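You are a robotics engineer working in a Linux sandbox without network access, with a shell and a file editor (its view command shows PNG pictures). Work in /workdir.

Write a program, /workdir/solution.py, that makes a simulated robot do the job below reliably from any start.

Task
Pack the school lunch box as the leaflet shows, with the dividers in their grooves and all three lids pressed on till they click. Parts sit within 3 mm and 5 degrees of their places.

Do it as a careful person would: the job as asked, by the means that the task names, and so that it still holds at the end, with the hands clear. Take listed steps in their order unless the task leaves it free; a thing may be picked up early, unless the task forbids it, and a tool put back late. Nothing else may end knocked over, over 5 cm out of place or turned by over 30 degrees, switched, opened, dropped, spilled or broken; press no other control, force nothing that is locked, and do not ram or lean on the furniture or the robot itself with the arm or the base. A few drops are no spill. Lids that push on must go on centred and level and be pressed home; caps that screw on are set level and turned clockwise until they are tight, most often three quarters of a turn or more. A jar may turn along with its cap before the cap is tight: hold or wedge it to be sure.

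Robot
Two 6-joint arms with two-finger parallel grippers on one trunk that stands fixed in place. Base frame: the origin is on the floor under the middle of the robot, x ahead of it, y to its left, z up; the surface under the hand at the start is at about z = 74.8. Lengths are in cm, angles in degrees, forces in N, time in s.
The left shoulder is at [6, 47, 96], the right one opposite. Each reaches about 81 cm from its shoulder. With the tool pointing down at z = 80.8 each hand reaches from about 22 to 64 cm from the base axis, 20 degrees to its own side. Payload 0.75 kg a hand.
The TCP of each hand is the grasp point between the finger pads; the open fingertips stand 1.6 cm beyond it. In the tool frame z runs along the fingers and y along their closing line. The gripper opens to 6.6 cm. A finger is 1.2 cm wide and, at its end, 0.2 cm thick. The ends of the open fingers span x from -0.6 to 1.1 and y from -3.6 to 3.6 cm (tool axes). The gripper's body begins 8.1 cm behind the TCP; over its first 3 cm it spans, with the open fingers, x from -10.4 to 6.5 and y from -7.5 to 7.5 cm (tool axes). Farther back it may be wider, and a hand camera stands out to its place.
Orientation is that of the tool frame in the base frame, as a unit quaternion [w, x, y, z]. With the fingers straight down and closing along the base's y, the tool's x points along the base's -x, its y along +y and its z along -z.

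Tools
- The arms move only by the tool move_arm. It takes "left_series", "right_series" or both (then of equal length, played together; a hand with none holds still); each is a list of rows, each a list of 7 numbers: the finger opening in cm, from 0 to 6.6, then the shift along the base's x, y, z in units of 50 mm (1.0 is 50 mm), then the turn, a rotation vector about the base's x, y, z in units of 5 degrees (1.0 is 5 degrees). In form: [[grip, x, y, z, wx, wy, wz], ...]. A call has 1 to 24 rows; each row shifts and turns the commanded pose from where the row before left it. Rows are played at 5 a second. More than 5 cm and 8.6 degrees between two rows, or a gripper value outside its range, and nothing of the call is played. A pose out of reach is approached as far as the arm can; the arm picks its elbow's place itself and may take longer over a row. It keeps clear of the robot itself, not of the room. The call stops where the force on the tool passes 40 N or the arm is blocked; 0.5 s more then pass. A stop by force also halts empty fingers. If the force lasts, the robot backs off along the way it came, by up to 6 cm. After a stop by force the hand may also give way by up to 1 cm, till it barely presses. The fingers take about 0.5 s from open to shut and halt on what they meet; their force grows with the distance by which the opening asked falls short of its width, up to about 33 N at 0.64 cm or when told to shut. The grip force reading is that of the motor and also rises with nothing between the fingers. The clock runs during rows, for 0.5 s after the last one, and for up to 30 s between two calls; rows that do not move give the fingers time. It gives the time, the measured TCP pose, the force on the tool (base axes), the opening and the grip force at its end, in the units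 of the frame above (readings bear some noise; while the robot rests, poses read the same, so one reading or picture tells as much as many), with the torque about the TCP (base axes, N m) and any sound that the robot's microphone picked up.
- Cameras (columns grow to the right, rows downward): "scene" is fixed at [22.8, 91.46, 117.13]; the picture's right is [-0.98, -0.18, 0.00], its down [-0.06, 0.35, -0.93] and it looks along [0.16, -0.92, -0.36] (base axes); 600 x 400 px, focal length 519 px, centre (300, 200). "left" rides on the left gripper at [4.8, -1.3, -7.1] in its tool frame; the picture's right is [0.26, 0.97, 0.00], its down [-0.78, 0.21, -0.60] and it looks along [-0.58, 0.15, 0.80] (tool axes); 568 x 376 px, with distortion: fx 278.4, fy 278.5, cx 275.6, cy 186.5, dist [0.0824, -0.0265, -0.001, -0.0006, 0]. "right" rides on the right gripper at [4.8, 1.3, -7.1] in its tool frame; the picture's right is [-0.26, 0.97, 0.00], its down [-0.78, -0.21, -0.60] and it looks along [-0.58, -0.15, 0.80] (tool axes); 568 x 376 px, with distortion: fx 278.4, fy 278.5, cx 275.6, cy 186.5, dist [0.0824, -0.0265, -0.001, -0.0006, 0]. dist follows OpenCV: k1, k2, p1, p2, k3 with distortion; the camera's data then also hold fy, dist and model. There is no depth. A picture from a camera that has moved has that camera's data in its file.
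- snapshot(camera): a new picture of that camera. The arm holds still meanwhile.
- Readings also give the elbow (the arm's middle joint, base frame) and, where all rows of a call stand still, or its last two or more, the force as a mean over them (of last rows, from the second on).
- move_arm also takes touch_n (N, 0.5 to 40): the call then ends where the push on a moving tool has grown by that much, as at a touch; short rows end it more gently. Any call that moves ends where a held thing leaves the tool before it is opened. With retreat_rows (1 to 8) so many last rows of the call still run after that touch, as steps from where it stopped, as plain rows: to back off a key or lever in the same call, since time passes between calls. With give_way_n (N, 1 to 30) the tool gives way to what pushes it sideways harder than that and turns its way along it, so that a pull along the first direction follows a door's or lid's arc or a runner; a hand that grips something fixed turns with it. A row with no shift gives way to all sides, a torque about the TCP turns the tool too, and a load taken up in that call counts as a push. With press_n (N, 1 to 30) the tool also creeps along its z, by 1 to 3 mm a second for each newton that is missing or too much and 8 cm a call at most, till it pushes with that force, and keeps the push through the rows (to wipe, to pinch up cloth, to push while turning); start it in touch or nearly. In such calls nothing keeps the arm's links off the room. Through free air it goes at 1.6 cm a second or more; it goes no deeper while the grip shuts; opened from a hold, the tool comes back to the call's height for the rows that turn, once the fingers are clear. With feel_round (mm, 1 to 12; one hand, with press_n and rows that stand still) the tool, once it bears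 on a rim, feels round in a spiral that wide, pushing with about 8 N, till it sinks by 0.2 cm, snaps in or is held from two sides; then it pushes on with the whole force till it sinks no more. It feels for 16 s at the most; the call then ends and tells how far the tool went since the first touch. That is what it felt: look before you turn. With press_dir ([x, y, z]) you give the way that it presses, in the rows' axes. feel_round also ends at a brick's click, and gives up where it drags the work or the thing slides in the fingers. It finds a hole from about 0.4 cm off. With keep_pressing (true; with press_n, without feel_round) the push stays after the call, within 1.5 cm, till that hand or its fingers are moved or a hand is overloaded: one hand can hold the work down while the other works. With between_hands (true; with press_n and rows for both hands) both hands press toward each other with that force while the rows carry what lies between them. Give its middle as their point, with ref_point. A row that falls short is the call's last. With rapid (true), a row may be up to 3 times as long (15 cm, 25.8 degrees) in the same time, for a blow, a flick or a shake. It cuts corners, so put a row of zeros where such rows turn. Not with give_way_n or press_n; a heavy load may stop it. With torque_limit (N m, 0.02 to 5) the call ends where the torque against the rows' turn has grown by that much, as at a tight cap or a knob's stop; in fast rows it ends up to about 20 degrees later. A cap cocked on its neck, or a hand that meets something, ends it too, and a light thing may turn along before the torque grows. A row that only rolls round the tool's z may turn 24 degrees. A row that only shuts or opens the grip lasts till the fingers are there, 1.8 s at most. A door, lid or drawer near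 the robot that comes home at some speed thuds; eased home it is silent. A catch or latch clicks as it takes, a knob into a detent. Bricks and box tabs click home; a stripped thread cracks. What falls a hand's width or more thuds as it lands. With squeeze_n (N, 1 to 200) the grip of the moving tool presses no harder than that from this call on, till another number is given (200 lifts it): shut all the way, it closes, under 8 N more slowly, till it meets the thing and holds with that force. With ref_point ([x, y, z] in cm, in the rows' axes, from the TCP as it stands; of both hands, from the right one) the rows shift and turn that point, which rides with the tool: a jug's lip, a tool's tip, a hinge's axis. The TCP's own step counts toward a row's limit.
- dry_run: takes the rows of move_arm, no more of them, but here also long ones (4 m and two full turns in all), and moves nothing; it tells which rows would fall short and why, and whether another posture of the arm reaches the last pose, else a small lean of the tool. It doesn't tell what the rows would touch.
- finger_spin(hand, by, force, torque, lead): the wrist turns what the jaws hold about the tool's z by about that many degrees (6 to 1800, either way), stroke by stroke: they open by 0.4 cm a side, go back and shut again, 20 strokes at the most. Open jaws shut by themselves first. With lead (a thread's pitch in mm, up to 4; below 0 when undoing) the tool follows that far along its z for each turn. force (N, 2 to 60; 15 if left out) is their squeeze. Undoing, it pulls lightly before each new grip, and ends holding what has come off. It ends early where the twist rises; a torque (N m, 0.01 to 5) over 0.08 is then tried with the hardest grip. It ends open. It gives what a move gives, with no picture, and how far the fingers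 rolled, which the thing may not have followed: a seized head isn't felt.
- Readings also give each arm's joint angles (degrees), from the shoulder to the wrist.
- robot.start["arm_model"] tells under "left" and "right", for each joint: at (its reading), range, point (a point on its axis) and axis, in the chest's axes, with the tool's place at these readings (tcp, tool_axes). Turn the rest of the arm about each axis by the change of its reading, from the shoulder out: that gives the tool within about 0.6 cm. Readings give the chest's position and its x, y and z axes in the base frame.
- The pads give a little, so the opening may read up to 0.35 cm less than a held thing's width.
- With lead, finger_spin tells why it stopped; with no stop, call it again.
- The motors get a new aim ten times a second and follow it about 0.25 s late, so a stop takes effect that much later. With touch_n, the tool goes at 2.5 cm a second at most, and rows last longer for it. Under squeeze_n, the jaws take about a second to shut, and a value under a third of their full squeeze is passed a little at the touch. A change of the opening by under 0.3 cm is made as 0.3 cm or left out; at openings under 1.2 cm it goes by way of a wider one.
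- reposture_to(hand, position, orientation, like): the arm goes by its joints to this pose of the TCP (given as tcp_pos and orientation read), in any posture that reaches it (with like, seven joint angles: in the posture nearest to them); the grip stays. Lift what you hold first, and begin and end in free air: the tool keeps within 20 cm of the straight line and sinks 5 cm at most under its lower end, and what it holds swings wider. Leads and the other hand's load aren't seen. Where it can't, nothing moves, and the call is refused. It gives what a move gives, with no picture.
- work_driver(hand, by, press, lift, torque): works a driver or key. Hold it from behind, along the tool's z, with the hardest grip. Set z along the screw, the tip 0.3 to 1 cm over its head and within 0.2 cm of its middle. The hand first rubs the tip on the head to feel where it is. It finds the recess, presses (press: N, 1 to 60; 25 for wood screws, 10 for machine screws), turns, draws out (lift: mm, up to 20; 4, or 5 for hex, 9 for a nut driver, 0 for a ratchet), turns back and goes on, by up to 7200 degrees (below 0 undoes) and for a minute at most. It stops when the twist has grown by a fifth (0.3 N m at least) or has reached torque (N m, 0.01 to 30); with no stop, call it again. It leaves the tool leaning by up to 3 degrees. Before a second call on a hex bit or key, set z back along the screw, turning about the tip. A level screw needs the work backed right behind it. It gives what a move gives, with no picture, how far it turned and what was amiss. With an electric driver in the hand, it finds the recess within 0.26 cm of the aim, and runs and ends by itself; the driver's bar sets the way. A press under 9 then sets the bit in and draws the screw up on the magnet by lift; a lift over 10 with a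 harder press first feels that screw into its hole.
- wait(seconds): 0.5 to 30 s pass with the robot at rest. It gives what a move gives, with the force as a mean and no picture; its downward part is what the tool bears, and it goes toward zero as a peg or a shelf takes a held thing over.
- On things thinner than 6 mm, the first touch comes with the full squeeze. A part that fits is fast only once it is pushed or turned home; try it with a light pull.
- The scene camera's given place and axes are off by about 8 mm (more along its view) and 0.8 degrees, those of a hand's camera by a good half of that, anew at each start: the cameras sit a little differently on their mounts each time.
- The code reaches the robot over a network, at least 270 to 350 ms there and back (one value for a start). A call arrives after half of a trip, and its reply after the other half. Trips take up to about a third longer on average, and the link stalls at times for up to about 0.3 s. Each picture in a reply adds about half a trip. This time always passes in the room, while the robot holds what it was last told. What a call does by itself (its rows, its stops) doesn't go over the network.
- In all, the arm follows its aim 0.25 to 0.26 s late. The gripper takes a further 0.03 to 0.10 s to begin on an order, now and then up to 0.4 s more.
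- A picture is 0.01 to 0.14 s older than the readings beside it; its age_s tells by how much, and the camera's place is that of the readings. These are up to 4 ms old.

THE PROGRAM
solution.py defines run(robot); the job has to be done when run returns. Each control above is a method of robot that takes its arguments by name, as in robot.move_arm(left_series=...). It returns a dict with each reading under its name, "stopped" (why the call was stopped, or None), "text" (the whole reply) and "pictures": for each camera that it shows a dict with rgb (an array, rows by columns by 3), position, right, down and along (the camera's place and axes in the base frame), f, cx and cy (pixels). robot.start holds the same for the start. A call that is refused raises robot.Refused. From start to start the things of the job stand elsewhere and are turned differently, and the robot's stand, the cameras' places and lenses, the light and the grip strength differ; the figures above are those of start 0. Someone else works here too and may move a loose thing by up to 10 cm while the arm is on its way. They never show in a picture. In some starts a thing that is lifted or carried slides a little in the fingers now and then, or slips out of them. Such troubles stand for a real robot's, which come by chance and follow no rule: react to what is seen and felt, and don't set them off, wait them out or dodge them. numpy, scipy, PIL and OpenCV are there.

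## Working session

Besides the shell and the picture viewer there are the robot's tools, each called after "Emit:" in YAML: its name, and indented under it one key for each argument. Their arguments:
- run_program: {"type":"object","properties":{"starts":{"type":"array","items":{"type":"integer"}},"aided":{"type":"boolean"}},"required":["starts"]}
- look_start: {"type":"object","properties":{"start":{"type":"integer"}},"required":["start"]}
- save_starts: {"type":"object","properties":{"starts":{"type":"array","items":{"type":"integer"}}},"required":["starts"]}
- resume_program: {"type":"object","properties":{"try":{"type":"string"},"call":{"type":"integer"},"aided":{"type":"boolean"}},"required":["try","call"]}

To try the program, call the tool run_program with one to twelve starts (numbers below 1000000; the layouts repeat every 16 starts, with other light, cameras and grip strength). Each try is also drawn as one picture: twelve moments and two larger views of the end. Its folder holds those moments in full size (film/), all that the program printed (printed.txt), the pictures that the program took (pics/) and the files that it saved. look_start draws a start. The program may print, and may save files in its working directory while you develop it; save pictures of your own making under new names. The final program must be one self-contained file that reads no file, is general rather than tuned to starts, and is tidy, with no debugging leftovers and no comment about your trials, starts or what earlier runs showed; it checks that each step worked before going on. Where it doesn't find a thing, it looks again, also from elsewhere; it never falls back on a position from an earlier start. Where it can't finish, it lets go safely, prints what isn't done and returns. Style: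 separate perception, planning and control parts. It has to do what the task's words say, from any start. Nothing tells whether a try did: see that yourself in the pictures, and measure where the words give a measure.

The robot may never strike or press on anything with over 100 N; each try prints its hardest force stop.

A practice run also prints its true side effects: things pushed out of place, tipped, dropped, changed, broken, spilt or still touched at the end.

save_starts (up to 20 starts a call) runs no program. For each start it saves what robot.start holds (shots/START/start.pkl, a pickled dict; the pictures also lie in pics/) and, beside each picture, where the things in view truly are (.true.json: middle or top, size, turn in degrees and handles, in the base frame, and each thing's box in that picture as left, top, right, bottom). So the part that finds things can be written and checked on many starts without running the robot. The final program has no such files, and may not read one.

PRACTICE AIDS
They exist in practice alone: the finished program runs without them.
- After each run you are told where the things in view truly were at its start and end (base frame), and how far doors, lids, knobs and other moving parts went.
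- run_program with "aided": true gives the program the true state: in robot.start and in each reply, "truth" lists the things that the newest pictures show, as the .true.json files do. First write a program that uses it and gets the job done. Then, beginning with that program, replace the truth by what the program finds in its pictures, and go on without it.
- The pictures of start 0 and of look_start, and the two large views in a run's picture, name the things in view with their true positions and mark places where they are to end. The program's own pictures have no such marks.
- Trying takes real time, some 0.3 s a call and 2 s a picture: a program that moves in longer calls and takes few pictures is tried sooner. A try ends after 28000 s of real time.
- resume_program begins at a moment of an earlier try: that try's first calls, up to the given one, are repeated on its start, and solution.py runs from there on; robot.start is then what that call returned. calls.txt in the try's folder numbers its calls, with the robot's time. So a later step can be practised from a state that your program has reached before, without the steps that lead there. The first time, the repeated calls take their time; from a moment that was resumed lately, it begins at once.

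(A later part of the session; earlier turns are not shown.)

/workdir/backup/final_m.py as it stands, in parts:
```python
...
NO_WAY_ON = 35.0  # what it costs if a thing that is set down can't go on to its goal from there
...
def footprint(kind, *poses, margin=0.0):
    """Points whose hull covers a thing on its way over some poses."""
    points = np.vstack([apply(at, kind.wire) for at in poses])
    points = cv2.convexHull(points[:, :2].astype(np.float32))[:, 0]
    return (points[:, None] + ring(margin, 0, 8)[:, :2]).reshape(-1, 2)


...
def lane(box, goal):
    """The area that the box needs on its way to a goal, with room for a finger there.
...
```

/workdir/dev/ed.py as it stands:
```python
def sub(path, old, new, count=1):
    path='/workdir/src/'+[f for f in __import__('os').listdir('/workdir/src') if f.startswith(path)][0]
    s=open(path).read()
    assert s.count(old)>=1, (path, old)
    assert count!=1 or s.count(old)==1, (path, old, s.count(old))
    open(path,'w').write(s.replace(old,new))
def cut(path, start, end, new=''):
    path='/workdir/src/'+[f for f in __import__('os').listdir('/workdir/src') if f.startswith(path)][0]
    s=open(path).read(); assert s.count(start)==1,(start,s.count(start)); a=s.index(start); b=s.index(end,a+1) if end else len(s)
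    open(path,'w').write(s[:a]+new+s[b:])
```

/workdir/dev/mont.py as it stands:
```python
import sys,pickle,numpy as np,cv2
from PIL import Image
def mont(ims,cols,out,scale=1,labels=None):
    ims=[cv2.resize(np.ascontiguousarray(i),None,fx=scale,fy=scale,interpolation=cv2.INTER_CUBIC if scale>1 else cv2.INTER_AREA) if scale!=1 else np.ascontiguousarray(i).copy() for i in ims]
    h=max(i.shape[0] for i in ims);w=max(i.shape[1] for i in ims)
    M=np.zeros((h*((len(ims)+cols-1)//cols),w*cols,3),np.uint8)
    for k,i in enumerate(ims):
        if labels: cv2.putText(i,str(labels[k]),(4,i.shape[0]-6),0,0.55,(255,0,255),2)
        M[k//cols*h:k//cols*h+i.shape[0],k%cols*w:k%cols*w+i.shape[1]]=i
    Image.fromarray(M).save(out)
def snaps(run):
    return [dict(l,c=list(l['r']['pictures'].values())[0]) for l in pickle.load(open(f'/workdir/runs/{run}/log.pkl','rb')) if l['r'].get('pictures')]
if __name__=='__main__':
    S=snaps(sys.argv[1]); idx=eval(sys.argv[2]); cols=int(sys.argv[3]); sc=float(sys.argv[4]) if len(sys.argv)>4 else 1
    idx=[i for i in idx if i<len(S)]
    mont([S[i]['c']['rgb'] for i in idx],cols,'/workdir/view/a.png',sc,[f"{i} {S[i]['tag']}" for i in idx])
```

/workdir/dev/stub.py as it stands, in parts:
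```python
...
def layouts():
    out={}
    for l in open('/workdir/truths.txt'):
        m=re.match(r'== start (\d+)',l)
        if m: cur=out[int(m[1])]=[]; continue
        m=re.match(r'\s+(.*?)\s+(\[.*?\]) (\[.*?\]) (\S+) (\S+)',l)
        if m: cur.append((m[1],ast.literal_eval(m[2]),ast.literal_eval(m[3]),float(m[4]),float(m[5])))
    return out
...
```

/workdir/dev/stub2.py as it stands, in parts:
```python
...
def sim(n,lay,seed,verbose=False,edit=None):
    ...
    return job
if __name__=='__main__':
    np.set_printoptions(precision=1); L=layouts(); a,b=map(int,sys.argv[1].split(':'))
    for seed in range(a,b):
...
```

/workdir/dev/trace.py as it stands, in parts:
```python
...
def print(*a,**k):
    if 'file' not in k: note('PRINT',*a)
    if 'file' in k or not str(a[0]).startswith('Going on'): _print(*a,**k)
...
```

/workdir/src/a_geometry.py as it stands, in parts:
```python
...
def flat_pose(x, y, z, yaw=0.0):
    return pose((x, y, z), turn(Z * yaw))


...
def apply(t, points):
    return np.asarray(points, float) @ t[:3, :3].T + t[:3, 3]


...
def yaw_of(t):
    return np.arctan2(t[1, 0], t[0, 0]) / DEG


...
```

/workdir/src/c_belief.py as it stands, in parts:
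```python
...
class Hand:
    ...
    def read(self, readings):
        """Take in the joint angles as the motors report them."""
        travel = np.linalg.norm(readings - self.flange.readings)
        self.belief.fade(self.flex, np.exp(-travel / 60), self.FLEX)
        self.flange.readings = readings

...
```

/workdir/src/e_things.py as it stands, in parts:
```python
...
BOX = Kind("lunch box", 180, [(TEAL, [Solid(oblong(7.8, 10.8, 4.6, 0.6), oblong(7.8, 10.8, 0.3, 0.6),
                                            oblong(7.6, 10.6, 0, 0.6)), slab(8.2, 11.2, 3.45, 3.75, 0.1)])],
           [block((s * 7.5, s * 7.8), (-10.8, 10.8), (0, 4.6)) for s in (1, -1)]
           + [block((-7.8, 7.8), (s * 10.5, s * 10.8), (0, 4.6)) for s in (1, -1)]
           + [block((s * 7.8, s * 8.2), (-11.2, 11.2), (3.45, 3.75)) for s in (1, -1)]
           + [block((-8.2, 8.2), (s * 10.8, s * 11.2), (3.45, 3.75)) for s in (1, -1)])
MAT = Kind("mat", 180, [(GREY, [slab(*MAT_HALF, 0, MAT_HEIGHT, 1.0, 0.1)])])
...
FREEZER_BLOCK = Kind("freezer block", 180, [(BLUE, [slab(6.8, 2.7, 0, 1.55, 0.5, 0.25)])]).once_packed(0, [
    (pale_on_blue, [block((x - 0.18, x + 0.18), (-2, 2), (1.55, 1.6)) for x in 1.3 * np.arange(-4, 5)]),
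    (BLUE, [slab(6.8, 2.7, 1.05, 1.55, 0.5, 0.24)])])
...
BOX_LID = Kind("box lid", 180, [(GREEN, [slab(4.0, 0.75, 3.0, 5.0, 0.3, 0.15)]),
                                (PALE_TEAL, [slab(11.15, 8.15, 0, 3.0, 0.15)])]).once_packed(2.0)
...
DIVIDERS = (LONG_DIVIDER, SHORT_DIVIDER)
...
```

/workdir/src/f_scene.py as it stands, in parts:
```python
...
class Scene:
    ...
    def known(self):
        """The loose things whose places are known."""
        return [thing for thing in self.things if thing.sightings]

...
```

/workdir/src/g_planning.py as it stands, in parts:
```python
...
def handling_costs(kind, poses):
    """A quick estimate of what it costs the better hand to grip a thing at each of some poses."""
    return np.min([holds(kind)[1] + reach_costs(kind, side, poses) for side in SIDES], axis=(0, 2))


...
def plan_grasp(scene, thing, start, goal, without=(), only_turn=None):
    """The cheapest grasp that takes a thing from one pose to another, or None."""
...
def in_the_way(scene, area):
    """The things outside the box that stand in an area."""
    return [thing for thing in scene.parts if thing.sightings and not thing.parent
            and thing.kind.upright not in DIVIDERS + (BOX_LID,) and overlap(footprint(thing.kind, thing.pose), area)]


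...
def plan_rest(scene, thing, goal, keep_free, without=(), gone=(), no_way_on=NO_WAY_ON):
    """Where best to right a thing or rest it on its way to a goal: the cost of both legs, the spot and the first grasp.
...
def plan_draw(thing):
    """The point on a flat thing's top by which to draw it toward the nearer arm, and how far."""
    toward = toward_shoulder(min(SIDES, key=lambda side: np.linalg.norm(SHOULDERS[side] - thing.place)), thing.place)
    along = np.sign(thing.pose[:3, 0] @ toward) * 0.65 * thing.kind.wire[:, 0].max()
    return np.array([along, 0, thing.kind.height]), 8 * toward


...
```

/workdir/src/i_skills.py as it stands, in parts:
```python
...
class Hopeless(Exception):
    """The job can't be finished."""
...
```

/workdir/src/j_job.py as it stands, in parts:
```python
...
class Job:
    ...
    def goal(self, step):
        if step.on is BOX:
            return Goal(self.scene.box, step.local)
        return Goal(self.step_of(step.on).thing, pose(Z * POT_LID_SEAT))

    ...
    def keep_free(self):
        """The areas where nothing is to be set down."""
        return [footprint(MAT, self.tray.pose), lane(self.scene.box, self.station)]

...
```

View /workdir/runs/030_start188/film.png

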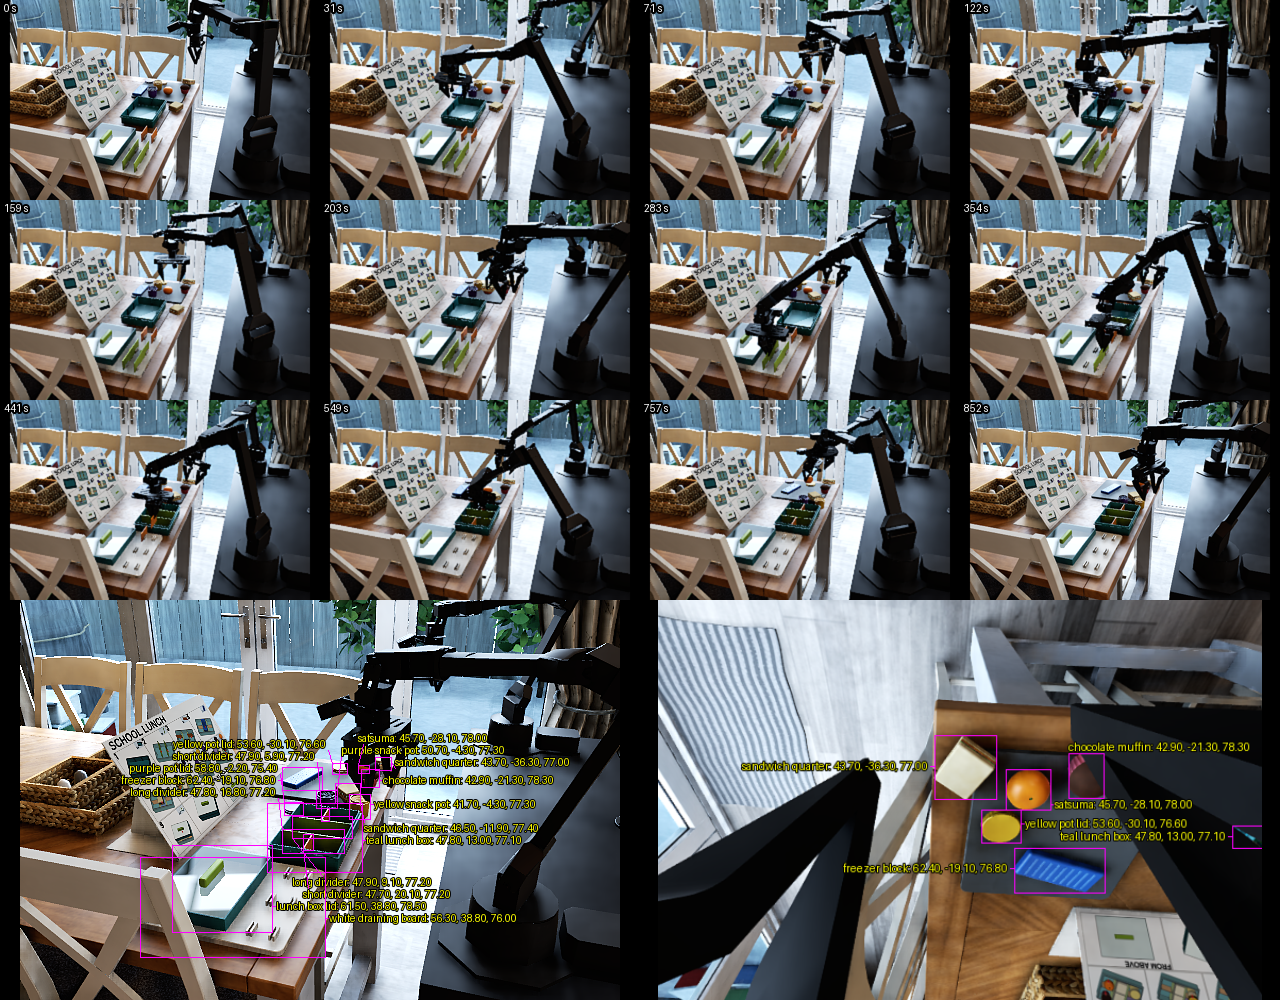

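```bash
cd /workdir && grep -A18 "== start 12" truths.txt; V=1 OMP_NUM_THREADS=1 python dev/stub2.py 6:7 12;  V=1 OMP_NUM_THREADS=1 python dev/stub2.py 0:1 12
```

```text
== start 12 [26.28, 12.27, 107.57] [33.26, -71.17, 106.56] [-13.99 113.54 133.32] [ 0.4705 -0.8049 -0.3616] [-0.01, -0.01, 96.0]
    chocolate muffin   [42.9, -21.3, 78.3] [5.4, 5.4, 4.7] 106.0 0 {}
    freezer block      [67.5, -15.4, 76.8] [5.4, 13.6, 1.6] 0.0 0 {}
    long divider       [44.7, 43.8, 78.0] [0.8, 14.9, 4.1] 0.0 0 {}
    long divider       [49.0, 43.8, 78.0] [0.8, 14.9, 4.1] 0.0 0 {}
    lunch box lid      [61.4, 38.8, 78.5] [22.3, 16.3, 5.0] -90.0 0 {}
    purple pot lid     [67.5, -31.0, 76.6] [5.7, 5.7, 1.2] -90.0 0 {}
    purple snack pot   [59.0, -11.4, 78.5] [5.5, 5.5, 5.0] -90.0 0 {}
    sandwich quarter   [43.1, -1.9, 76.2] [5.2, 6.2, 2.8] -20.0 0 {}
    sandwich quarter   [43.7, -36.3, 77.1] [5.2, 6.2, 2.8] 61.0 14 {}
    satsuma            [51.6, -16.9, 78.0] [5.4, 5.4, 4.1] -90.0 0 {}
    short divider      [44.4, 29.6, 78.0] [0.3, 6.6, 4.1] 0.0 0 {}
    short divider      [48.7, 29.6, 78.0] [0.3, 6.6, 4.1] 0.0 0 {}
    teal lunch box     [56.2, 8.8, 77.1] [22.4, 16.4, 4.6] -90.0 0 {}
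    yellow pot lid     [59.0, -31.0, 76.6] [5.7, 5.7, 1.2] -90.0 0 {}
    yellow snack pot   [59.0, -21.2, 78.5] [5.5, 5.5, 5.0] -90.0 0 {}
== start 13 [33.22, 12.47, 104.52] [35.67, -21.82, 107.34] [ 10.76 -82.32 107.94] [ 0.3722  0.8979 -0.2349] [-0.0, -0.0, 96.01]
    chocolate muffin   [41.6, -25.5, 78.3] [5.4, 5.4, 4.7] -90.0 0 {}
    freezer block      [57.5, -15.4, 76.8] [5.4, 13.6, 1.6] 0.0 0 {}
12 6 47s 22 moves 8 troubles FAIL the freezer block can't be put in its place:  the purple pot lid is in the way and can't be set aside. 
    sw:r3/l25->[ 46. -12.] | DRAG[45.2 13.9] l2/l20 | long d:l1/l-0 | long d:l1/l10 | short d:l0/l-0 | short d:l2/l30 | Y pot:r1/l25->[40. -3.] | P pot:r3/l35->[48. -3.] | SLIDE[ 63.8 -18.9]y71 | Y pot lid:r1/l15->[ 50. -29.] | P pot lid:r8/l35->[58. -1.] | Y pot:l2/l30->[59. 22.] | P pot:l3/l35->[59. 13.] | DRAG[45.7  6.6] l0/l-0 | P pot:l3/l30->[40. 23.] | Y pot:l2/l30->[61. 22.] | P pot:l3/l35->[61. 13.] | Y pot:l2/l35->[64. 22.] | P pot:l4/l40->[64. 14.] | Y pot:l3/l35->[66. 22.] | P pot:l6/l40->[66. 14.] | P pot:l6/l40->[40. 23.]
12 0 10s 26 moves 0 troubles ok 
    sw:r1/l25->[ 50.5 -26. ] | DRAG[46.7 13.6] l2/l20 | long d:l1/l5 | long d:l1/l15 | short d:l0/l-0 | short d:l3/l30 | Y pot:r1/l25->[40.5 -3. ] | P pot:r3/l35->[48.5 -3. ] | SLIDE[ 63.8 -18.9]y77 | Y pot:l2/l30->[60.5 21. ] | P pot:l4/l40->[60.5 12. ] | fb:r6/l40->[44.5 -4. ] | fb:l15/l30 | sw:r2/l-15->[40.5 -4. ] | sw:l3/l30 | sw:r1/l15->[40.5 -4. ] | sw:l3/l25 | P pot:l3/l35 | Y pot:l2/l25 | P pot lid:r3/l30->[40.5 -4. ] | P pot lid:l2/l25 | Y pot lid:r1/l15->[40.5 -4. ] | Y pot lid:l2/l25 | muffin:r9/l40 | satsuma:r9/l30 | box lid:l4/l15
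```

```bash
cd /workdir && cat dev/an.py | head -20; cat > dev/t12.py <<'EOF'
exec(open('/workdir/dev/stub2.py').read().split("if __name__=='__main__':\n    np.set")[0])
np.set_printoptions(precision=1); L=layouts()
def edit(job):
    un=job.unblock
    def unblock(thing,goal):
        sc=job.scene
        loose=[p for p in sc.known() if p.kind.upright not in DIVIDERS+(BOX,BOX_LID) and not p.parent]
        g=plan_grasp(sc,thing,thing.pose,thing.pose); g2=plan_grasp(sc,thing,thing.pose,thing.pose,loose)
        r=plan_rest(sc,thing,goal.pose,job.keep_free(),loose)
        print('UNBLOCK',thing.kind.name,thing.place,'grip',g and round(g.cost,1),'bare',g2 and round(g2.cost,1),'hc',handling_costs(thing.kind,thing.pose),'relayed',round(r[0],1),r[1] is not None and r[1][:2,3],file=sys.stderr)
        return un(thing,goal)
    job.unblock=unblock
for s in map(int,sys.argv[1:]): sim(12,L[12],s,True,edit)
EOF
OMP_NUM_THREADS=1 python dev/t12.py 6 4 2>&1 | cut -c1-900 | head -60; cat tmp/sweep_a.txt tmp/sweep_b.txt | awk '$4>19 || /FAIL/ || /^ /'
```

```text
import sys,os,pickle; sys.path.insert(0,'/workdir/dev')
for f in sorted(os.listdir('/workdir/src')):
    if f.endswith('.py'): exec(compile(open(f'/workdir/src/{f}').read(),f,'exec'))
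from mont import mont, snaps
np.set_printoptions(precision=2,suppress=True,linewidth=180)
def rect(s,o,u,v,w,h,res=40,frame=np.eye(4)):
    p=Picture(s['c']); U,V=np.meshgrid((np.arange(w*res)+.5)/res-w/2,(np.arange(h*res)+.5)/res-h/2)
    P=np.asarray(o)+U[...,None]*np.asarray(u)+V[...,None]*np.asarray(v)
    m=p.pixels(apply(inverse(s['cam'])@frame,P)).astype(np.float32)
    return cv2.remap(s['c']['rgb'],m[...,0],m[...,1],cv2.INTER_CUBIC)
def gam(im,g=.55): return (255*(im/255.)**g).astype(np.uint8)
def overlay(p,parts,size=380,reach=3):
    px=np.vstack([q[2] for q in parts]) if parts else np.array([[100,100],[400,300.]])
    lo,hi=px.min(0)-10,px.max(0)+10; k=size/(hi-lo).max(); M=np.array([[k,0,-k*lo[0]],[0,k,-k*lo[1]]])
    im=cv2.warpAffine(gam(p.rgb,.75),M,(size,size),flags=cv2.INTER_CUBIC)
    for c,P,x,n in parts:
        e=find_edges(p,c,x,n,reach)
        for a,b in zip(x,e):
            cv2.circle(im,tuple(np.round((a-lo)*k*8).astype(int).tolist()),10,(0,255,0) if abs(b)<1.5 else (255,0,0),-1,cv2.LINE_AA,3)
    return im
UNBLOCK freezer block [ 67.4 -15.4  76. ] grip None bare None hc [inf] relayed inf False
UNBLOCK freezer block [ 67.4 -15.4  76. ] grip None bare None hc [inf] relayed inf False
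UNBLOCK freezer block [ 67.4 -15.4  76. ] grip None bare None hc [inf] relayed inf False
UNBLOCK freezer block [ 63.8 -18.9  76. ] grip 6.7 bare 6.7 hc [5.] relayed 40.2 [ 63. -26.]
UNBLOCK freezer block [ 63.8 -18.9  76. ] grip 6.7 bare 6.7 hc [5.] relayed 40.2 [ 63. -26.]
UNBLOCK freezer block [ 63.8 -18.9  76. ] grip 6.7 bare 6.7 hc [5.] relayed 40.2 [ 63. -26.]
UNBLOCK freezer block [ 63.8 -18.9  76. ] grip 6.7 bare 6.7 hc [5.] relayed 40.2 [ 63. -26.]
12 6 51s 22 moves 8 troubles FAIL the freezer block can't be put in its place:  the purple pot lid is in the way and can't be set aside. 
    sw:r3/l25->[ 46. -12.] | DRAG[45.2 13.9] l2/l20 | long d:l1/l-0 | long d:l1/l10 | short d:l0/l-0 | short d:l2/l30 | Y pot:r1/l25->[40. -3.] | P pot:r3/l35->[48. -3.] | SLIDE[ 63.8 -18.9]y71 | Y pot lid:r1/l15->[ 50. -29.] | P pot lid:r8/l35->[58. -1.] | Y pot:l2/l30->[59. 22.] | P pot:l3/l35->[59. 13.] | DRAG[45.7  6.6] l0/l-0 | P pot:l3/l30->[40. 23.] | Y pot:l2/l30->[61. 22.] | P pot:l3/l35->[61. 13.] | Y pot:l2/l35->[64. 22.] | P pot:l4/l40->[64. 14.] | Y pot:l3/l35->[66. 22.] | P pot:l6/l40->[66. 14.] | P pot:l6/l40->[40. 23.]
UNBLOCK freezer block [ 67.7 -15.5  76. ] grip None bare None hc [inf] relayed inf False
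UNBLOCK freezer block [ 67.7 -15.5  76. ] grip None bare None hc [inf] relayed inf False
UNBLOCK freezer block [ 67.7 -15.5  76. ] grip None bare None hc [inf] relayed inf False
UNBLOCK freezer block [ 64. -19.  76.] grip 7.3 bare 7.3 hc [5.3] relayed 40.5 [ 60. -21.]
UNBLOCK freezer block [ 64. -19.  76.] grip 7.3 bare 7.3 hc [5.3] relayed 40.5 [ 60. -21.]
UNBLOCK freezer block [ 64. -19.  76.] grip 7.3 bare 7.3 hc [5.3] relayed 40.5 [ 60. -21.]
UNBLOCK freezer block [ 64. -19.  76.] grip 7.3 bare 7.3 hc [5.3] relayed 40.5 [ 60. -21.]
UNBLOCK freezer block [ 64. -19.  76.] grip 7.5 bare 7.3 hc [5.3] relayed 23.8 [40. 13.]
12 4 38s 34 moves 2 troubles ok 
    sw:r3/l20->[ 47. -12.] | DRAG[46.7 13.1] l2/l20 | long d:l1/l5 | long d:l2/l15 | short d:l0/l-0 | short d:l3/l30 | Y pot:r1/l25->[40. -4.] | P pot:r3/l35->[51. -4.] | SLIDE[ 64. -19.]y72 | Y pot lid:r1/l15->[ 50. -29.] | P pot lid:r9/l35->[58. -2.] | Y pot:l2/l30->[60. 21.] | *muffin[ 48. -23.] | P pot:l5/l40->[60. 13.] | DRAG[46.7  6.5] l0/l-0 | P pot:l3/l35->[40. 22.] | sw:r2/l15->[ 59. -31.] | P pot lid:r10/l35->[ 46. -12.] | DRAG[53.5  5.2] l1/l15 | P pot:l1/l20->[40.  0.] | fb:r11/l30->[40. 13.] | fb:l13/l35 | sw:r8/l40->[40.  9.] | sw:l14/l35 | sw:r5/l30->[40.  9.] | sw:l6/l15 | P pot:l2/l30 | Y pot:l1/l25 | P pot lid:l8/l40 | Y pot lid:r1/l10->[40. -4.] | Y pot lid:l2/l30 | muffin:r8/l40 | satsuma:r7/l25 | box lid:l8/l40
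1 0 50s 20 moves 0 troubles ok 
1 1 45s 21 moves 0 troubles ok 
12 0 9s 26 moves 0 troubles ok 
12 1 11s 26 moves 0 troubles ok 
```

```bash
cd /workdir; cmp solution.py backup/final_m.py && cat src/*.py | cmp - solution.py && echo unchanged; cat tmp/sweep_a.txt tmp/sweep_b.txt | grep -c moves; cat tmp/sweep_a.txt tmp/sweep_b.txt | awk '$4>19 || /FAIL/ || /^ /' | cut -c1-700; pgrep -fa stub2
```

```text
unchanged
64
1 0 50s 20 moves 0 troubles ok 
1 1 45s 21 moves 0 troubles ok 
1 2 51s 20 moves 0 troubles ok 
1 3 39s 21 moves 0 troubles ok 
12 0 9s 26 moves 0 troubles ok 
12 1 11s 26 moves 0 troubles ok 
12 2 11s 25 moves 0 troubles ok 
12 3 10s 27 moves 0 troubles ok 
```

```bash
cd /workdir && cat > dev/t12.py <<'EOF'
exec(open('/workdir/dev/stub2.py').read().split("if __name__=='__main__':\n    np.set")[0])
np.set_printoptions(precision=1); L=layouts()
def edit(job):
    un=job.unblock
    def unblock(thing,goal):
        sc=job.scene
        loose=[p for p in sc.known() if p.kind.upright not in DIVIDERS+(BOX,BOX_LID) and not p.parent]
        if plan_grasp(sc,thing,thing.pose,thing.pose):
            P=thing.local; print('box',sc.box.place,'station',job.station[:2,3],'edge',sc.near_edge,'mat',apply(sc.mats[1].pose,MAT.foot)[:,:2].min(0),apply(sc.mats[1].pose,MAT.foot)[:,:2].max(0),file=sys.stderr)
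            for d,dy in [(0,0),(3,-8),(6,-15)]:
                thing.local=flat_pose(*(P[:2,3]+plan_draw(thing)[1][:2]/8*d),P[2,3],yaw_of(P)+dy)
                for name,kf in [('kf',job.keep_free()),('tray only',job.keep_free()[:1])]:
                    r=plan_rest(sc,thing,goal.pose,kf,loose)
                    print(d,name,thing.place,round(r[0],1),r[1] is not None and (r[1][:2,3],round(yaw_of(r[1])),round(r[2].cost,1)),file=sys.stderr)
            thing.local=P
            raise Hopeless('stop')
        return un(thing,goal)
    job.unblock=unblock
for s in map(int,sys.argv[1:]): sim(12,L[12],s,False,edit)
EOF
export OMP_NUM_THREADS=1 OPENBLAS_NUM_THREADS=1; (python dev/t12.py 6 > tmp/a.txt 2>&1 &) ; python dev/t12.py 4 0 > tmp/b.txt 2>&1; sleep 2; cut -c1-200 tmp/a.txt tmp/b.txt
```

```text
box [45.2 13.9 74.8] station [45. 13.] edge 36.0 mat [ 41.5 -34.6] [70.5 -7.5]
0 kf [ 63.8 -18.9  76. ] 40.2 (array([ 63., -26.]), 45, np.float64(5.2))
0 tray only [ 63.8 -18.9  76. ] 19.8 (array([44., -3.]), 0, np.float64(5.3))
3 kf [ 61.1 -20.2  76. ] 37.6 (array([ 59., -22.]), 45, np.float64(2.6))
3 tray only [ 61.1 -20.2  76. ] 17.4 (array([44., -3.]), 0, np.float64(3.0))
6 kf [ 58.4 -21.5  76. ] 36.3 (array([ 58., -22.]), 30, np.float64(1.3))
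6 tray only [ 58.4 -21.5  76. ] 16.6 (array([44., -3.]), 0, np.float64(2.1))
12 6 8s 9 moves 0 troubles FAIL stop:  
    sw:r3/l25->[ 46. -12.] | DRAG[45.2 13.9] l2/l20 | long d:l1/l-0 | long d:l1/l10 | short d:l0/l-0 | short d:l2/l30 | Y pot:r1/l25->[40. -3.] | P pot:r3/l35->[48. -3.] | SLIDE[ 63.8 -18.9]y71
box [46.7 13.1 74.8] station [45.  12.7] edge 36.0 mat [ 41.7 -35.1] [71.3 -7.5]
0 kf [ 64. -19.  76.] 40.5 (array([ 60., -21.]), 0, np.float64(5.5))
0 tray only [ 64. -19.  76.] 23.9 (array([44., -3.]), 0, np.float64(6.1))
3 kf [ 61.3 -20.3  76. ] 37.7 (array([ 61., -23.]), 15, np.float64(2.7))
3 tray only [ 61.3 -20.3  76. ] 21.1 (array([44., -3.]), 0, np.float64(3.3))
6 kf [ 58.6 -21.7  76. ] 36.3 (array([ 58., -22.]), 30, np.float64(1.3))
6 tray only [ 58.6 -21.7  76. ] 20.0 (array([44., -3.]), 0, np.float64(2.2))
12 4 7s 9 moves 0 troubles FAIL stop:  
    sw:r3/l20->[ 47. -12.] | DRAG[46.7 13.1] l2/l20 | long d:l1/l5 | long d:l2/l15 | short d:l0/l-0 | short d:l3/l30 | Y pot:r1/l25->[40. -4.] | P pot:r3/l35->[51. -4.] | SLIDE[ 64. -19.]y72
box [46.7 13.6 74.8] station [45.5 12.8] edge 36.5 mat [ 41.7 -34.7] [70.7 -7.7]
0 kf [ 63.8 -18.9  76. ] 22.3 (array([44.5, -4. ]), 0, np.float64(6.3))
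0 tray only [ 63.8 -18.9  76. ] 21.2 (array([44.5, -3. ]), 0, np.float64(6.3))
3 kf [ 61.1 -20.2  76. ] 19.3 (array([44.5, -4. ]), 0, np.float64(3.3))
3 tray only [ 61.1 -20.2  76. ] 18.2 (array([44.5, -3. ]), 0, np.float64(3.4))
6 kf [ 58.4 -21.6  76. ] 18.1 (array([44.5, -4. ]), 0, np.float64(2.1))
6 tray only [ 58.4 -21.6  76. ] 17.1 (array([44.5, -3. ]), 0, np.float64(2.3))
12 0 8s 9 moves 0 troubles FAIL stop:  
    sw:r1/l25->[ 50.5 -26. ] | DRAG[46.7 13.6] l2/l20 | long d:l1/l5 | long d:l1/l15 | short d:l0/l-0 | short d:l3/l30 | Y pot:r1/l25->[40.5 -3. ] | P pot:r3/l35->[48.5 -3. ] | SLIDE[ 63.8 -18.9]y77
```

```bash
cd /workdir && cat > tmp/e1.py <<'EOF'
import sys; sys.path.insert(0,'/workdir/dev')
from ed import sub
sub('j_', '''        return [footprint(MAT, self.tray.pose), lane(self.scene.box, self.station)]
''', '''        return [footprint(MAT, self.tray.pose), lane(self.scene.box, self.station)]

    def plan_relay(self, thing, goal, without=()):
        """Where to rest a thing on its way to a goal: close by the box only if there is no other way on."""
        tray, beside_box = self.keep_free()
        plan = plan_rest(self.scene, thing, goal.pose, [tray, beside_box], without)
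        return plan if plan[0] < NO_WAY_ON else plan_rest(self.scene, thing, goal.pose, [tray], without)
''')
sub('j_', '''        scene, cost = self.scene, grasp.cost if grasp else np.inf
        if cost < 9:
            return False
        relayed, spot, first = plan_rest(scene, thing, goal.pose, self.keep_free())
''', '''        cost = grasp.cost if grasp else np.inf
        if cost < 9:
            return False
        relayed, spot, first = self.plan_relay(thing, goal)
''')
sub('j_', '''            relayed, spot, _ = plan_rest(scene, thing, goal.pose, self.keep_free(), loose)
            areas =''', '''            relayed, spot, _ = self.plan_relay(thing, goal, loose)
            if relayed >= NO_WAY_ON and not plan_grasp(scene, thing, thing.pose, goal.pose, loose):
                return False
            areas =''')
EOF
python tmp/e1.py && diff <(cat src/*.py) backup/final_m.py; export OMP_NUM_THREADS=1 OPENBLAS_NUM_THREADS=1; (timeout 200 python dev/stub2.py 4:14 12 > tmp/a.txt 2>&1 &) ; timeout 200 python dev/stub2.py 14:24 12 > tmp/b.txt 2>&1; sleep 8; cut -c1-900 tmp/a.txt tmp/b.txt
```

```text
3005,3010d3004
<     def plan_relay(self, thing, goal, without=()):
<         """Where to rest a thing on its way to a goal: close by the box only if there is no other way on."""
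<         tray, beside_box = self.keep_free()
<         plan = plan_rest(self.scene, thing, goal.pose, [tray, beside_box], without)
<         return plan if plan[0] < NO_WAY_ON else plan_rest(self.scene, thing, goal.pose, [tray], without)
< 
3109c3103
<         cost = grasp.cost if grasp else np.inf
---
>         scene, cost = self.scene, grasp.cost if grasp else np.inf
3112c3106
<         relayed, spot, first = self.plan_relay(thing, goal)
---
>         relayed, spot, first = plan_rest(scene, thing, goal.pose, self.keep_free())
3124,3126c3118
<             relayed, spot, _ = self.plan_relay(thing, goal, loose)
<             if relayed >= NO_WAY_ON and not plan_grasp(scene, thing, thing.pose, goal.pose, loose):
<                 return False
---
>             relayed, spot, _ = plan_rest(scene, thing, goal.pose, self.keep_free(), loose)
12 4 15s 26 moves 0 troubles ok 
12 5 9s 26 moves 0 troubles ok 
12 6 15s 25 moves 0 troubles ok 
12 7 9s 26 moves 0 troubles ok 
12 8 31s 20 moves 10 troubles FAIL the freezer block can't be put in its place:  the freezer block is in the way and can't be set aside. 
    sw:r1/l25->[ 50. -27.] | DRAG[45.9 12.9] l2/l20 | long d:l1/l-0 | long d:l1/l15 | short d:l0/l-0 | short d:l3/l30 | Y pot:r1/l25->[41. -4.] | P pot:r3/l35->[50. -4.] | SLIDE[ 63.2 -19.3]y63 | Y pot:l2/l30->[60. 22.] | P pot:l4/l40->[60. 13.] | fb:r6/l25->[45. -3.] | fb:r9/l15->[45. -3.] | *fb[54. -1.] | Y pot:l2/l30->[62. 22.] | P pot:l3/l35->[41. -4.] | Y pot:l3/l35->[65. 22.] | P pot:r1/l15->[ 46. -11.] | Y pot:l3/l35->[41. -4.] | Y pot:l2/l30->[60. 22.]
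12 9 9s 26 moves 0 troubles ok 
12 10 27s 27 moves 1 troubles ok 
12 11 14s 28 moves 1 troubles ok 
12 12 12s 27 moves 0 troubles ok 
12 14 10s 26 moves 0 troubles ok 
12 15 11s 28 moves 0 troubles ok 
12 16 23s 28 moves 1 troubles ok 
12 17 14s 26 moves 1 troubles ok 
12 18 18s 28 moves 0 troubles ok 
12 19 10s 26 moves 0 troubles ok 
12 20 10s 26 moves 0 troubles ok 
12 21 9s 26 moves 0 troubles ok 
12 22 22s 27 moves 1 troubles ok 
12 23 15s 26 moves 0 troubles ok 
```

```bash
cd /workdir && tail -2 tmp/a.txt | cut -c1-900; cat > dev/t12.py <<'EOF'
exec(open('/workdir/dev/stub2.py').read().split("if __name__=='__main__':\n    np.set")[0])
np.set_printoptions(precision=1); L=layouts()
def edit(job):
    pr,gw,cl=job.prepare,job.give_way,job.clear; sc=job.scene
    def say(*a): print(*a,file=sys.stderr)
    def prepare(thing,goal,grasp):
        if thing.kind is FREEZER_BLOCK:
            g=plan_grasp(sc,thing,thing.pose,thing.pose); r=job.plan_relay(thing,goal)
            say('prepare',thing.place,round(yaw_of(thing.pose)),'box',sc.box.place,'direct',grasp and (grasp.side,round(grasp.cost,1)),'grip',g and round(g.cost,1),'relay',round(r[0],1),'hc',handling_costs(thing.kind,thing.pose))
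        return pr(thing,goal,grasp)
    def give_way(t): say('give way',t.kind.name); gw(t)
    def clear(area,sparing=None):
        say('clear',[t.kind.name for t in in_the_way(sc,area)],'station',job.station[:2,3]); return cl(area,sparing)
    job.prepare,job.give_way,job.clear=prepare,give_way,clear
for s in map(int,sys.argv[1:]): sim(12,L[12],s,True,edit)
EOF
export OMP_NUM_THREADS=1 OPENBLAS_NUM_THREADS=1; (python dev/t12.py 10 > tmp/a.txt 2>&1 &) ; python dev/t12.py 8 > tmp/b.txt 2>&1; sleep 2; cut -c1-700 tmp/b.txt tmp/a.txt; grep -n "class Obstacles" -A44 src/g_planning.py
```

```text
12 12 12s 27 moves 0 troubles ok 
12 13 9s 26 moves 0 troubles ok 
clear ['sandwich'] station [46.  13.6]
clear [] station [46.  13.6]
prepare [ 67.5 -15.2  76. ] 90 box [45.9 12.9 74.8] direct None grip None relay inf hc [inf]
clear ['freezer block', 'purple pot', 'yellow pot'] station [46.  13.6]
prepare [ 67.5 -15.2  76. ] 90 box [45.9 12.9 74.8] direct None grip None relay inf hc [inf]
clear ['freezer block', 'purple pot'] station [46.  13.6]
prepare [ 67.5 -15.2  76. ] 90 box [45.9 12.9 74.8] direct None grip None relay inf hc [inf]
clear ['freezer block'] station [46.  13.6]
prepare [ 63.2 -19.3  76. ] 63 box [45.9 12.9 74.8] direct None grip 4.6 relay 39.0 hc [3.6]
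clear ['purple pot', 'yellow pot'] station [46.  13.6]
prepare [ 63.2 -19.3  76. ] 63 box [45.9 12.9 74.8] direct None grip 4.6 relay 39.0 hc [3.6]
clear ['purple pot'] station [46.  13.6]
prepare [ 63.2 -19.3  76. ] 63 box [45.9 12.9 74.8] direct None grip 4.6 relay 28.0 hc [3.6]
prepare [44.5 -2.9 74.8] 0 box [45.9 12.9 74.8] direct None grip 9.7 relay 30.5 hc [2.]
prepare [45.1 -3.  74.8] 1 box [45.9 12.9 74.8] direct ('left', np.float64(21.0)) grip 6.8 relay 29.1 hc [2.]
prepare [53.6 -1.4 74.8] 0 box [45.9 12.9 74.8] direct None grip None relay inf hc [6.]
clear ['freezer block'] station [46.  13.6]
clear ['freezer block'] station [46.  13.6]
give way freezer block
clear ['freezer block', 'purple pot', 'yellow pot'] station [49.  11.9]
clear ['freezer block', 'purple pot'] station [49.  11.9]
clear ['freezer block'] station [49.  11.9]
clear ['freezer block', 'yellow pot'] station [52.  11.9]
clear ['freezer block'] station [52.  11.9]
clear ['freezer block', 'purple pot'] station [54.   7.9]
clear ['freezer block'] station [54.   7.9]
clear ['freezer block'] station [54.   4.9]
clear ['freezer block', 'yellow pot'] station [55.  12.9]
clear ['freezer block'] station [55.  12.9]
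clear ['freezer block'] station [57.   6.9]
clear ['freezer block'] station [58.  12.9]
clear ['freezer block'] station [57.   9.9]
clear ['freezer block', 'yellow pot'] station [46.   4.9]
clear ['freezer block'] station [46.   4.9]
12 8 37s 20 moves 10 troubles FAIL the freezer block can't be put in its place:  the freezer block is in the way and can't be set aside. 
    sw:r1/l25->[ 50. -27.] | DRAG[45.9 12.9] l2/l20 | long d:l1/l-0 | long d:l1/l15 | short d:l0/l-0 | short d:l3/l30 | Y pot:r1/l25->[41. -4.] | P pot:r3/l35->[50. -4.] | SLIDE[ 63.2 -19.3]y63 | Y pot:l2/l30->[60. 22.] | P pot:l4/l40->[60. 13.] | fb:r6/l25->[45. -3.] | fb:r9/l15->[45. -3.] | *fb[54. -1.] | Y pot:l2/l30->[62. 22.] | P pot:l3/l35->[41. -4.] | Y pot:l3/l35->[65. 22.] | P pot:r1/l15->[ 46. -11.] | Y pot:l3/l35->[41. -4.] | Y pot:l2/l30->[60. 22.]
clear ['sandwich'] station [45. 13.]
clear [] station [45. 13.]
prepare [ 67.4 -15.2  76. ] 92 box [45.7 12.7 74.8] direct None grip None relay inf hc [inf]
clear ['freezer block', 'purple pot', 'yellow pot'] station [45. 13.]
prepare [ 67.4 -15.2  76. ] 92 box [45.7 12.7 74.8] direct None grip None relay inf hc [inf]
clear ['freezer block', 'purple pot'] station [45. 13.]
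prepare [ 67.4 -15.2  76. ] 92 box [45.7 12.7 74.8] direct None grip None relay inf hc [inf]
clear ['freezer block'] station [45. 13.]
prepare [ 63.6 -18.9  76. ] 77 box [45.7 12.7 74.8] direct None grip 8.3 relay 41.1 hc [5.8]
give way freezer block
clear [] station [49.  12.7]
prepare [ 63.6 -18.9  76. ] 77 box [50.7 13.  74.8] direct None grip 8.3 relay 41.1 hc [5.8]
clear ['sandwich', 'purple pot', 'yellow pot'] station [49.  12.7]
prepare [ 63.6 -18.9  76. ] 77 box [50.7 13.  74.8] direct None grip 8.3 relay 41.1 hc [5.8]
clear ['sandwich', 'purple pot'] station [49.  12.7]
prepare [ 63.6 -18.9  76. ] 77 box [50.7 13.  74.8] direct None grip 8.3 relay 21.3 hc [5.8]
prepare [44.2 -3.  74.8] 1 box [50.7 13.  74.8] direct ('left', np.float64(14.6)) grip 2.8 relay 18.0 hc [1.8]
12 10 32s 27 moves 1 troubles ok 
    sw:r3/l25->[ 46. -12.] | DRAG[45.7 12.7] l1/l15 | long d:l1/l-0 | long d:l1/l15 | short d:l0/l-0 | short d:l3/l30 | Y pot:r1/l25->[40. -4.] | P pot:r3/l35->[50. -4.] | SLIDE[ 63.6 -18.9]y77 | DRAG[50.7 13. ] l0/l5 | Y pot:l2/l35->[64. 22.] | P pot:l5/l40->[64. 14.] | fb:r6/l40->[44. -3.] | fb:l15/l30 | sw:l9/l45 | sw:r2/l-10->[40. -4.] | sw:l6/l25 | P pot:l4/l40 | Y pot:l2/l30 | P pot lid:r3/l30->[40. -4.] | P pot lid:l2/l25 | Y pot lid:r1/l15->[40. -4.] | Y pot lid:l2/l25 | muffin:r0/l15->[40. -5.] | muffin:l5/l30 | satsuma:r10/l35 | box lid:l4/l25
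232:class Obstacles:
233-    """The table, the things on it, whatever stands behind and beside them, and the robot's own platform and posts."""
234-    PALM_WIRE = np.vstack([solid.wire(3.0) for solid in PALM])
235-
236-    def __init__(self, scene, without=()):
237-        things = [thing for thing in scene.known() + scene.mats + scene.pegs
238-                  if thing.sightings and thing not in without and not scene.holder(thing)]
239-        self.points = np.vstack([apply(thing.pose, thing.kind.wire) for thing in things] + [np.zeros((0, 3))])
240-        self.solids = [(inverse(thing.pose), solid) for thing in things for solid in thing.kind.body]
241-        self.far_edge = scene.far_edge
242-        self.chairs = [chair_back(mat, sign) for mat, sign in zip(scene.mats, (1, -1)) if mat.sightings]
243-
244-    def clearance(self, tool, opening, enough=1.0):
245-        """The least room round the gripper, up to what is enough."""
246-        solids = gripper(opening)
247-        corners = apply(tool, np.vstack([solid.corners for solid in solids]))
248-        heights = corners[:, 2] - TABLE
249-        room = min(enough, heights.min(), (self.far_edge + 2 + heights / 2 - corners[:, 0]).min())
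250-        hull = np.r_[corners, apply(tool, self.PALM_WIRE)]
251-        room = min(room, np.linalg.norm(np.maximum(hull[:, ::2] - PLATFORM_EDGE, 0), axis=1).min())
252-        for chair in self.chairs:
253-            room = min(room, chair.distance(hull).min() - 1.2)
254-        for shoulder in SHOULDERS.values():
255-            room = min(room, np.linalg.norm(np.maximum(hull - shoulder, (-np.inf, -np.inf, 0)), axis=1).min() - 9.5)
256-        points = apply(inverse(tool), self.points)
257-        points = points[(np.abs(points[:, :2]) < (13, 9)).all(1) & (points[:, 2] < 3)]
258-        pairs = [(solid, points) for solid in solids]
259-        pairs += [(solid, apply(to_thing, corners[heights < 10])) for to_thing, solid in self.solids]
260-        for solid, points in pairs:
261-            near = points[((points - solid.middle) ** 2).sum(1) < (solid.radius + enough) ** 2]
262-            if len(near):
263-                room = min(room, solid.distance(near).min())
264-        return room
265-
266-    def drop(self, tool, opening):
267-        """How far above a pose the fingers have to stay to be clear."""
268-        height = 0.0
269-        while height < 6:
270-            room = self.clearance(shifted(tool, Z * height), opening, 0.2)
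271-            if room > 0.04:
272-                return height
273-            height += max(0.1, -room)
274-        return np.inf
275-
276-
```

```bash
cd /workdir && export OMP_NUM_THREADS=1 OPENBLAS_NUM_THREADS=1; timeout 300 python dev/stub2.py 2:3 0 1 2 3 4 5 6 > tmp/a.txt 2>&1 & cd /workdir; export OMP_NUM_THREADS=1 OPENBLAS_NUM_THREADS=1; timeout 300 python dev/stub2.py 2:3 7 8 9 10 11 13 14 15 > tmp/b.txt 2>&1; wait; cut -c1-500 tmp/a.txt tmp/b.txt; echo before; cat tmp/sweep_a.txt tmp/sweep_b.txt | awk '$2==2{printf "%s:%s ",$1,$4}'; echo; cat src/*.py > solution.py; cp solution.py backup/final_n.py; rm -rf backup/src_n; cp -r src backup/src_n; awk 'length>120' solution.py | wc -l; python dev/unused.py; python -c "import solution"
```

```text
0 2 19s 16 moves 0 troubles ok 
1 2 45s 20 moves 0 troubles ok 
2 2 9s 17 moves 0 troubles ok 
3 2 18s 16 moves 0 troubles ok 
4 2 30s 17 moves 0 troubles ok 
5 2 17s 15 moves 0 troubles ok 
6 2 18s 17 moves 0 troubles ok 
7 2 41s 19 moves 0 troubles ok 
8 2 17s 17 moves 0 troubles ok 
9 2 26s 15 moves 0 troubles ok 
10 2 18s 16 moves 0 troubles ok 
11 2 13s 16 moves 0 troubles ok 
13 2 20s 17 moves 0 troubles ok 
14 2 11s 18 moves 0 troubles ok 
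15 2 33s 18 moves 0 troubles ok 
before
0:16 1:20 2:17 3:16 4:17 5:15 6:17 7:19 8:17 9:15 10:16 11:16 12:25 13:17 14:18 15:18 
0
def run
undefined set()
```

```bash
cd /workdir; cmp solution.py backup/final_n.py && echo "solution == final_n"; ls runs | tail -2
```

```text
solution == final_n
030_start195
030_start196
```

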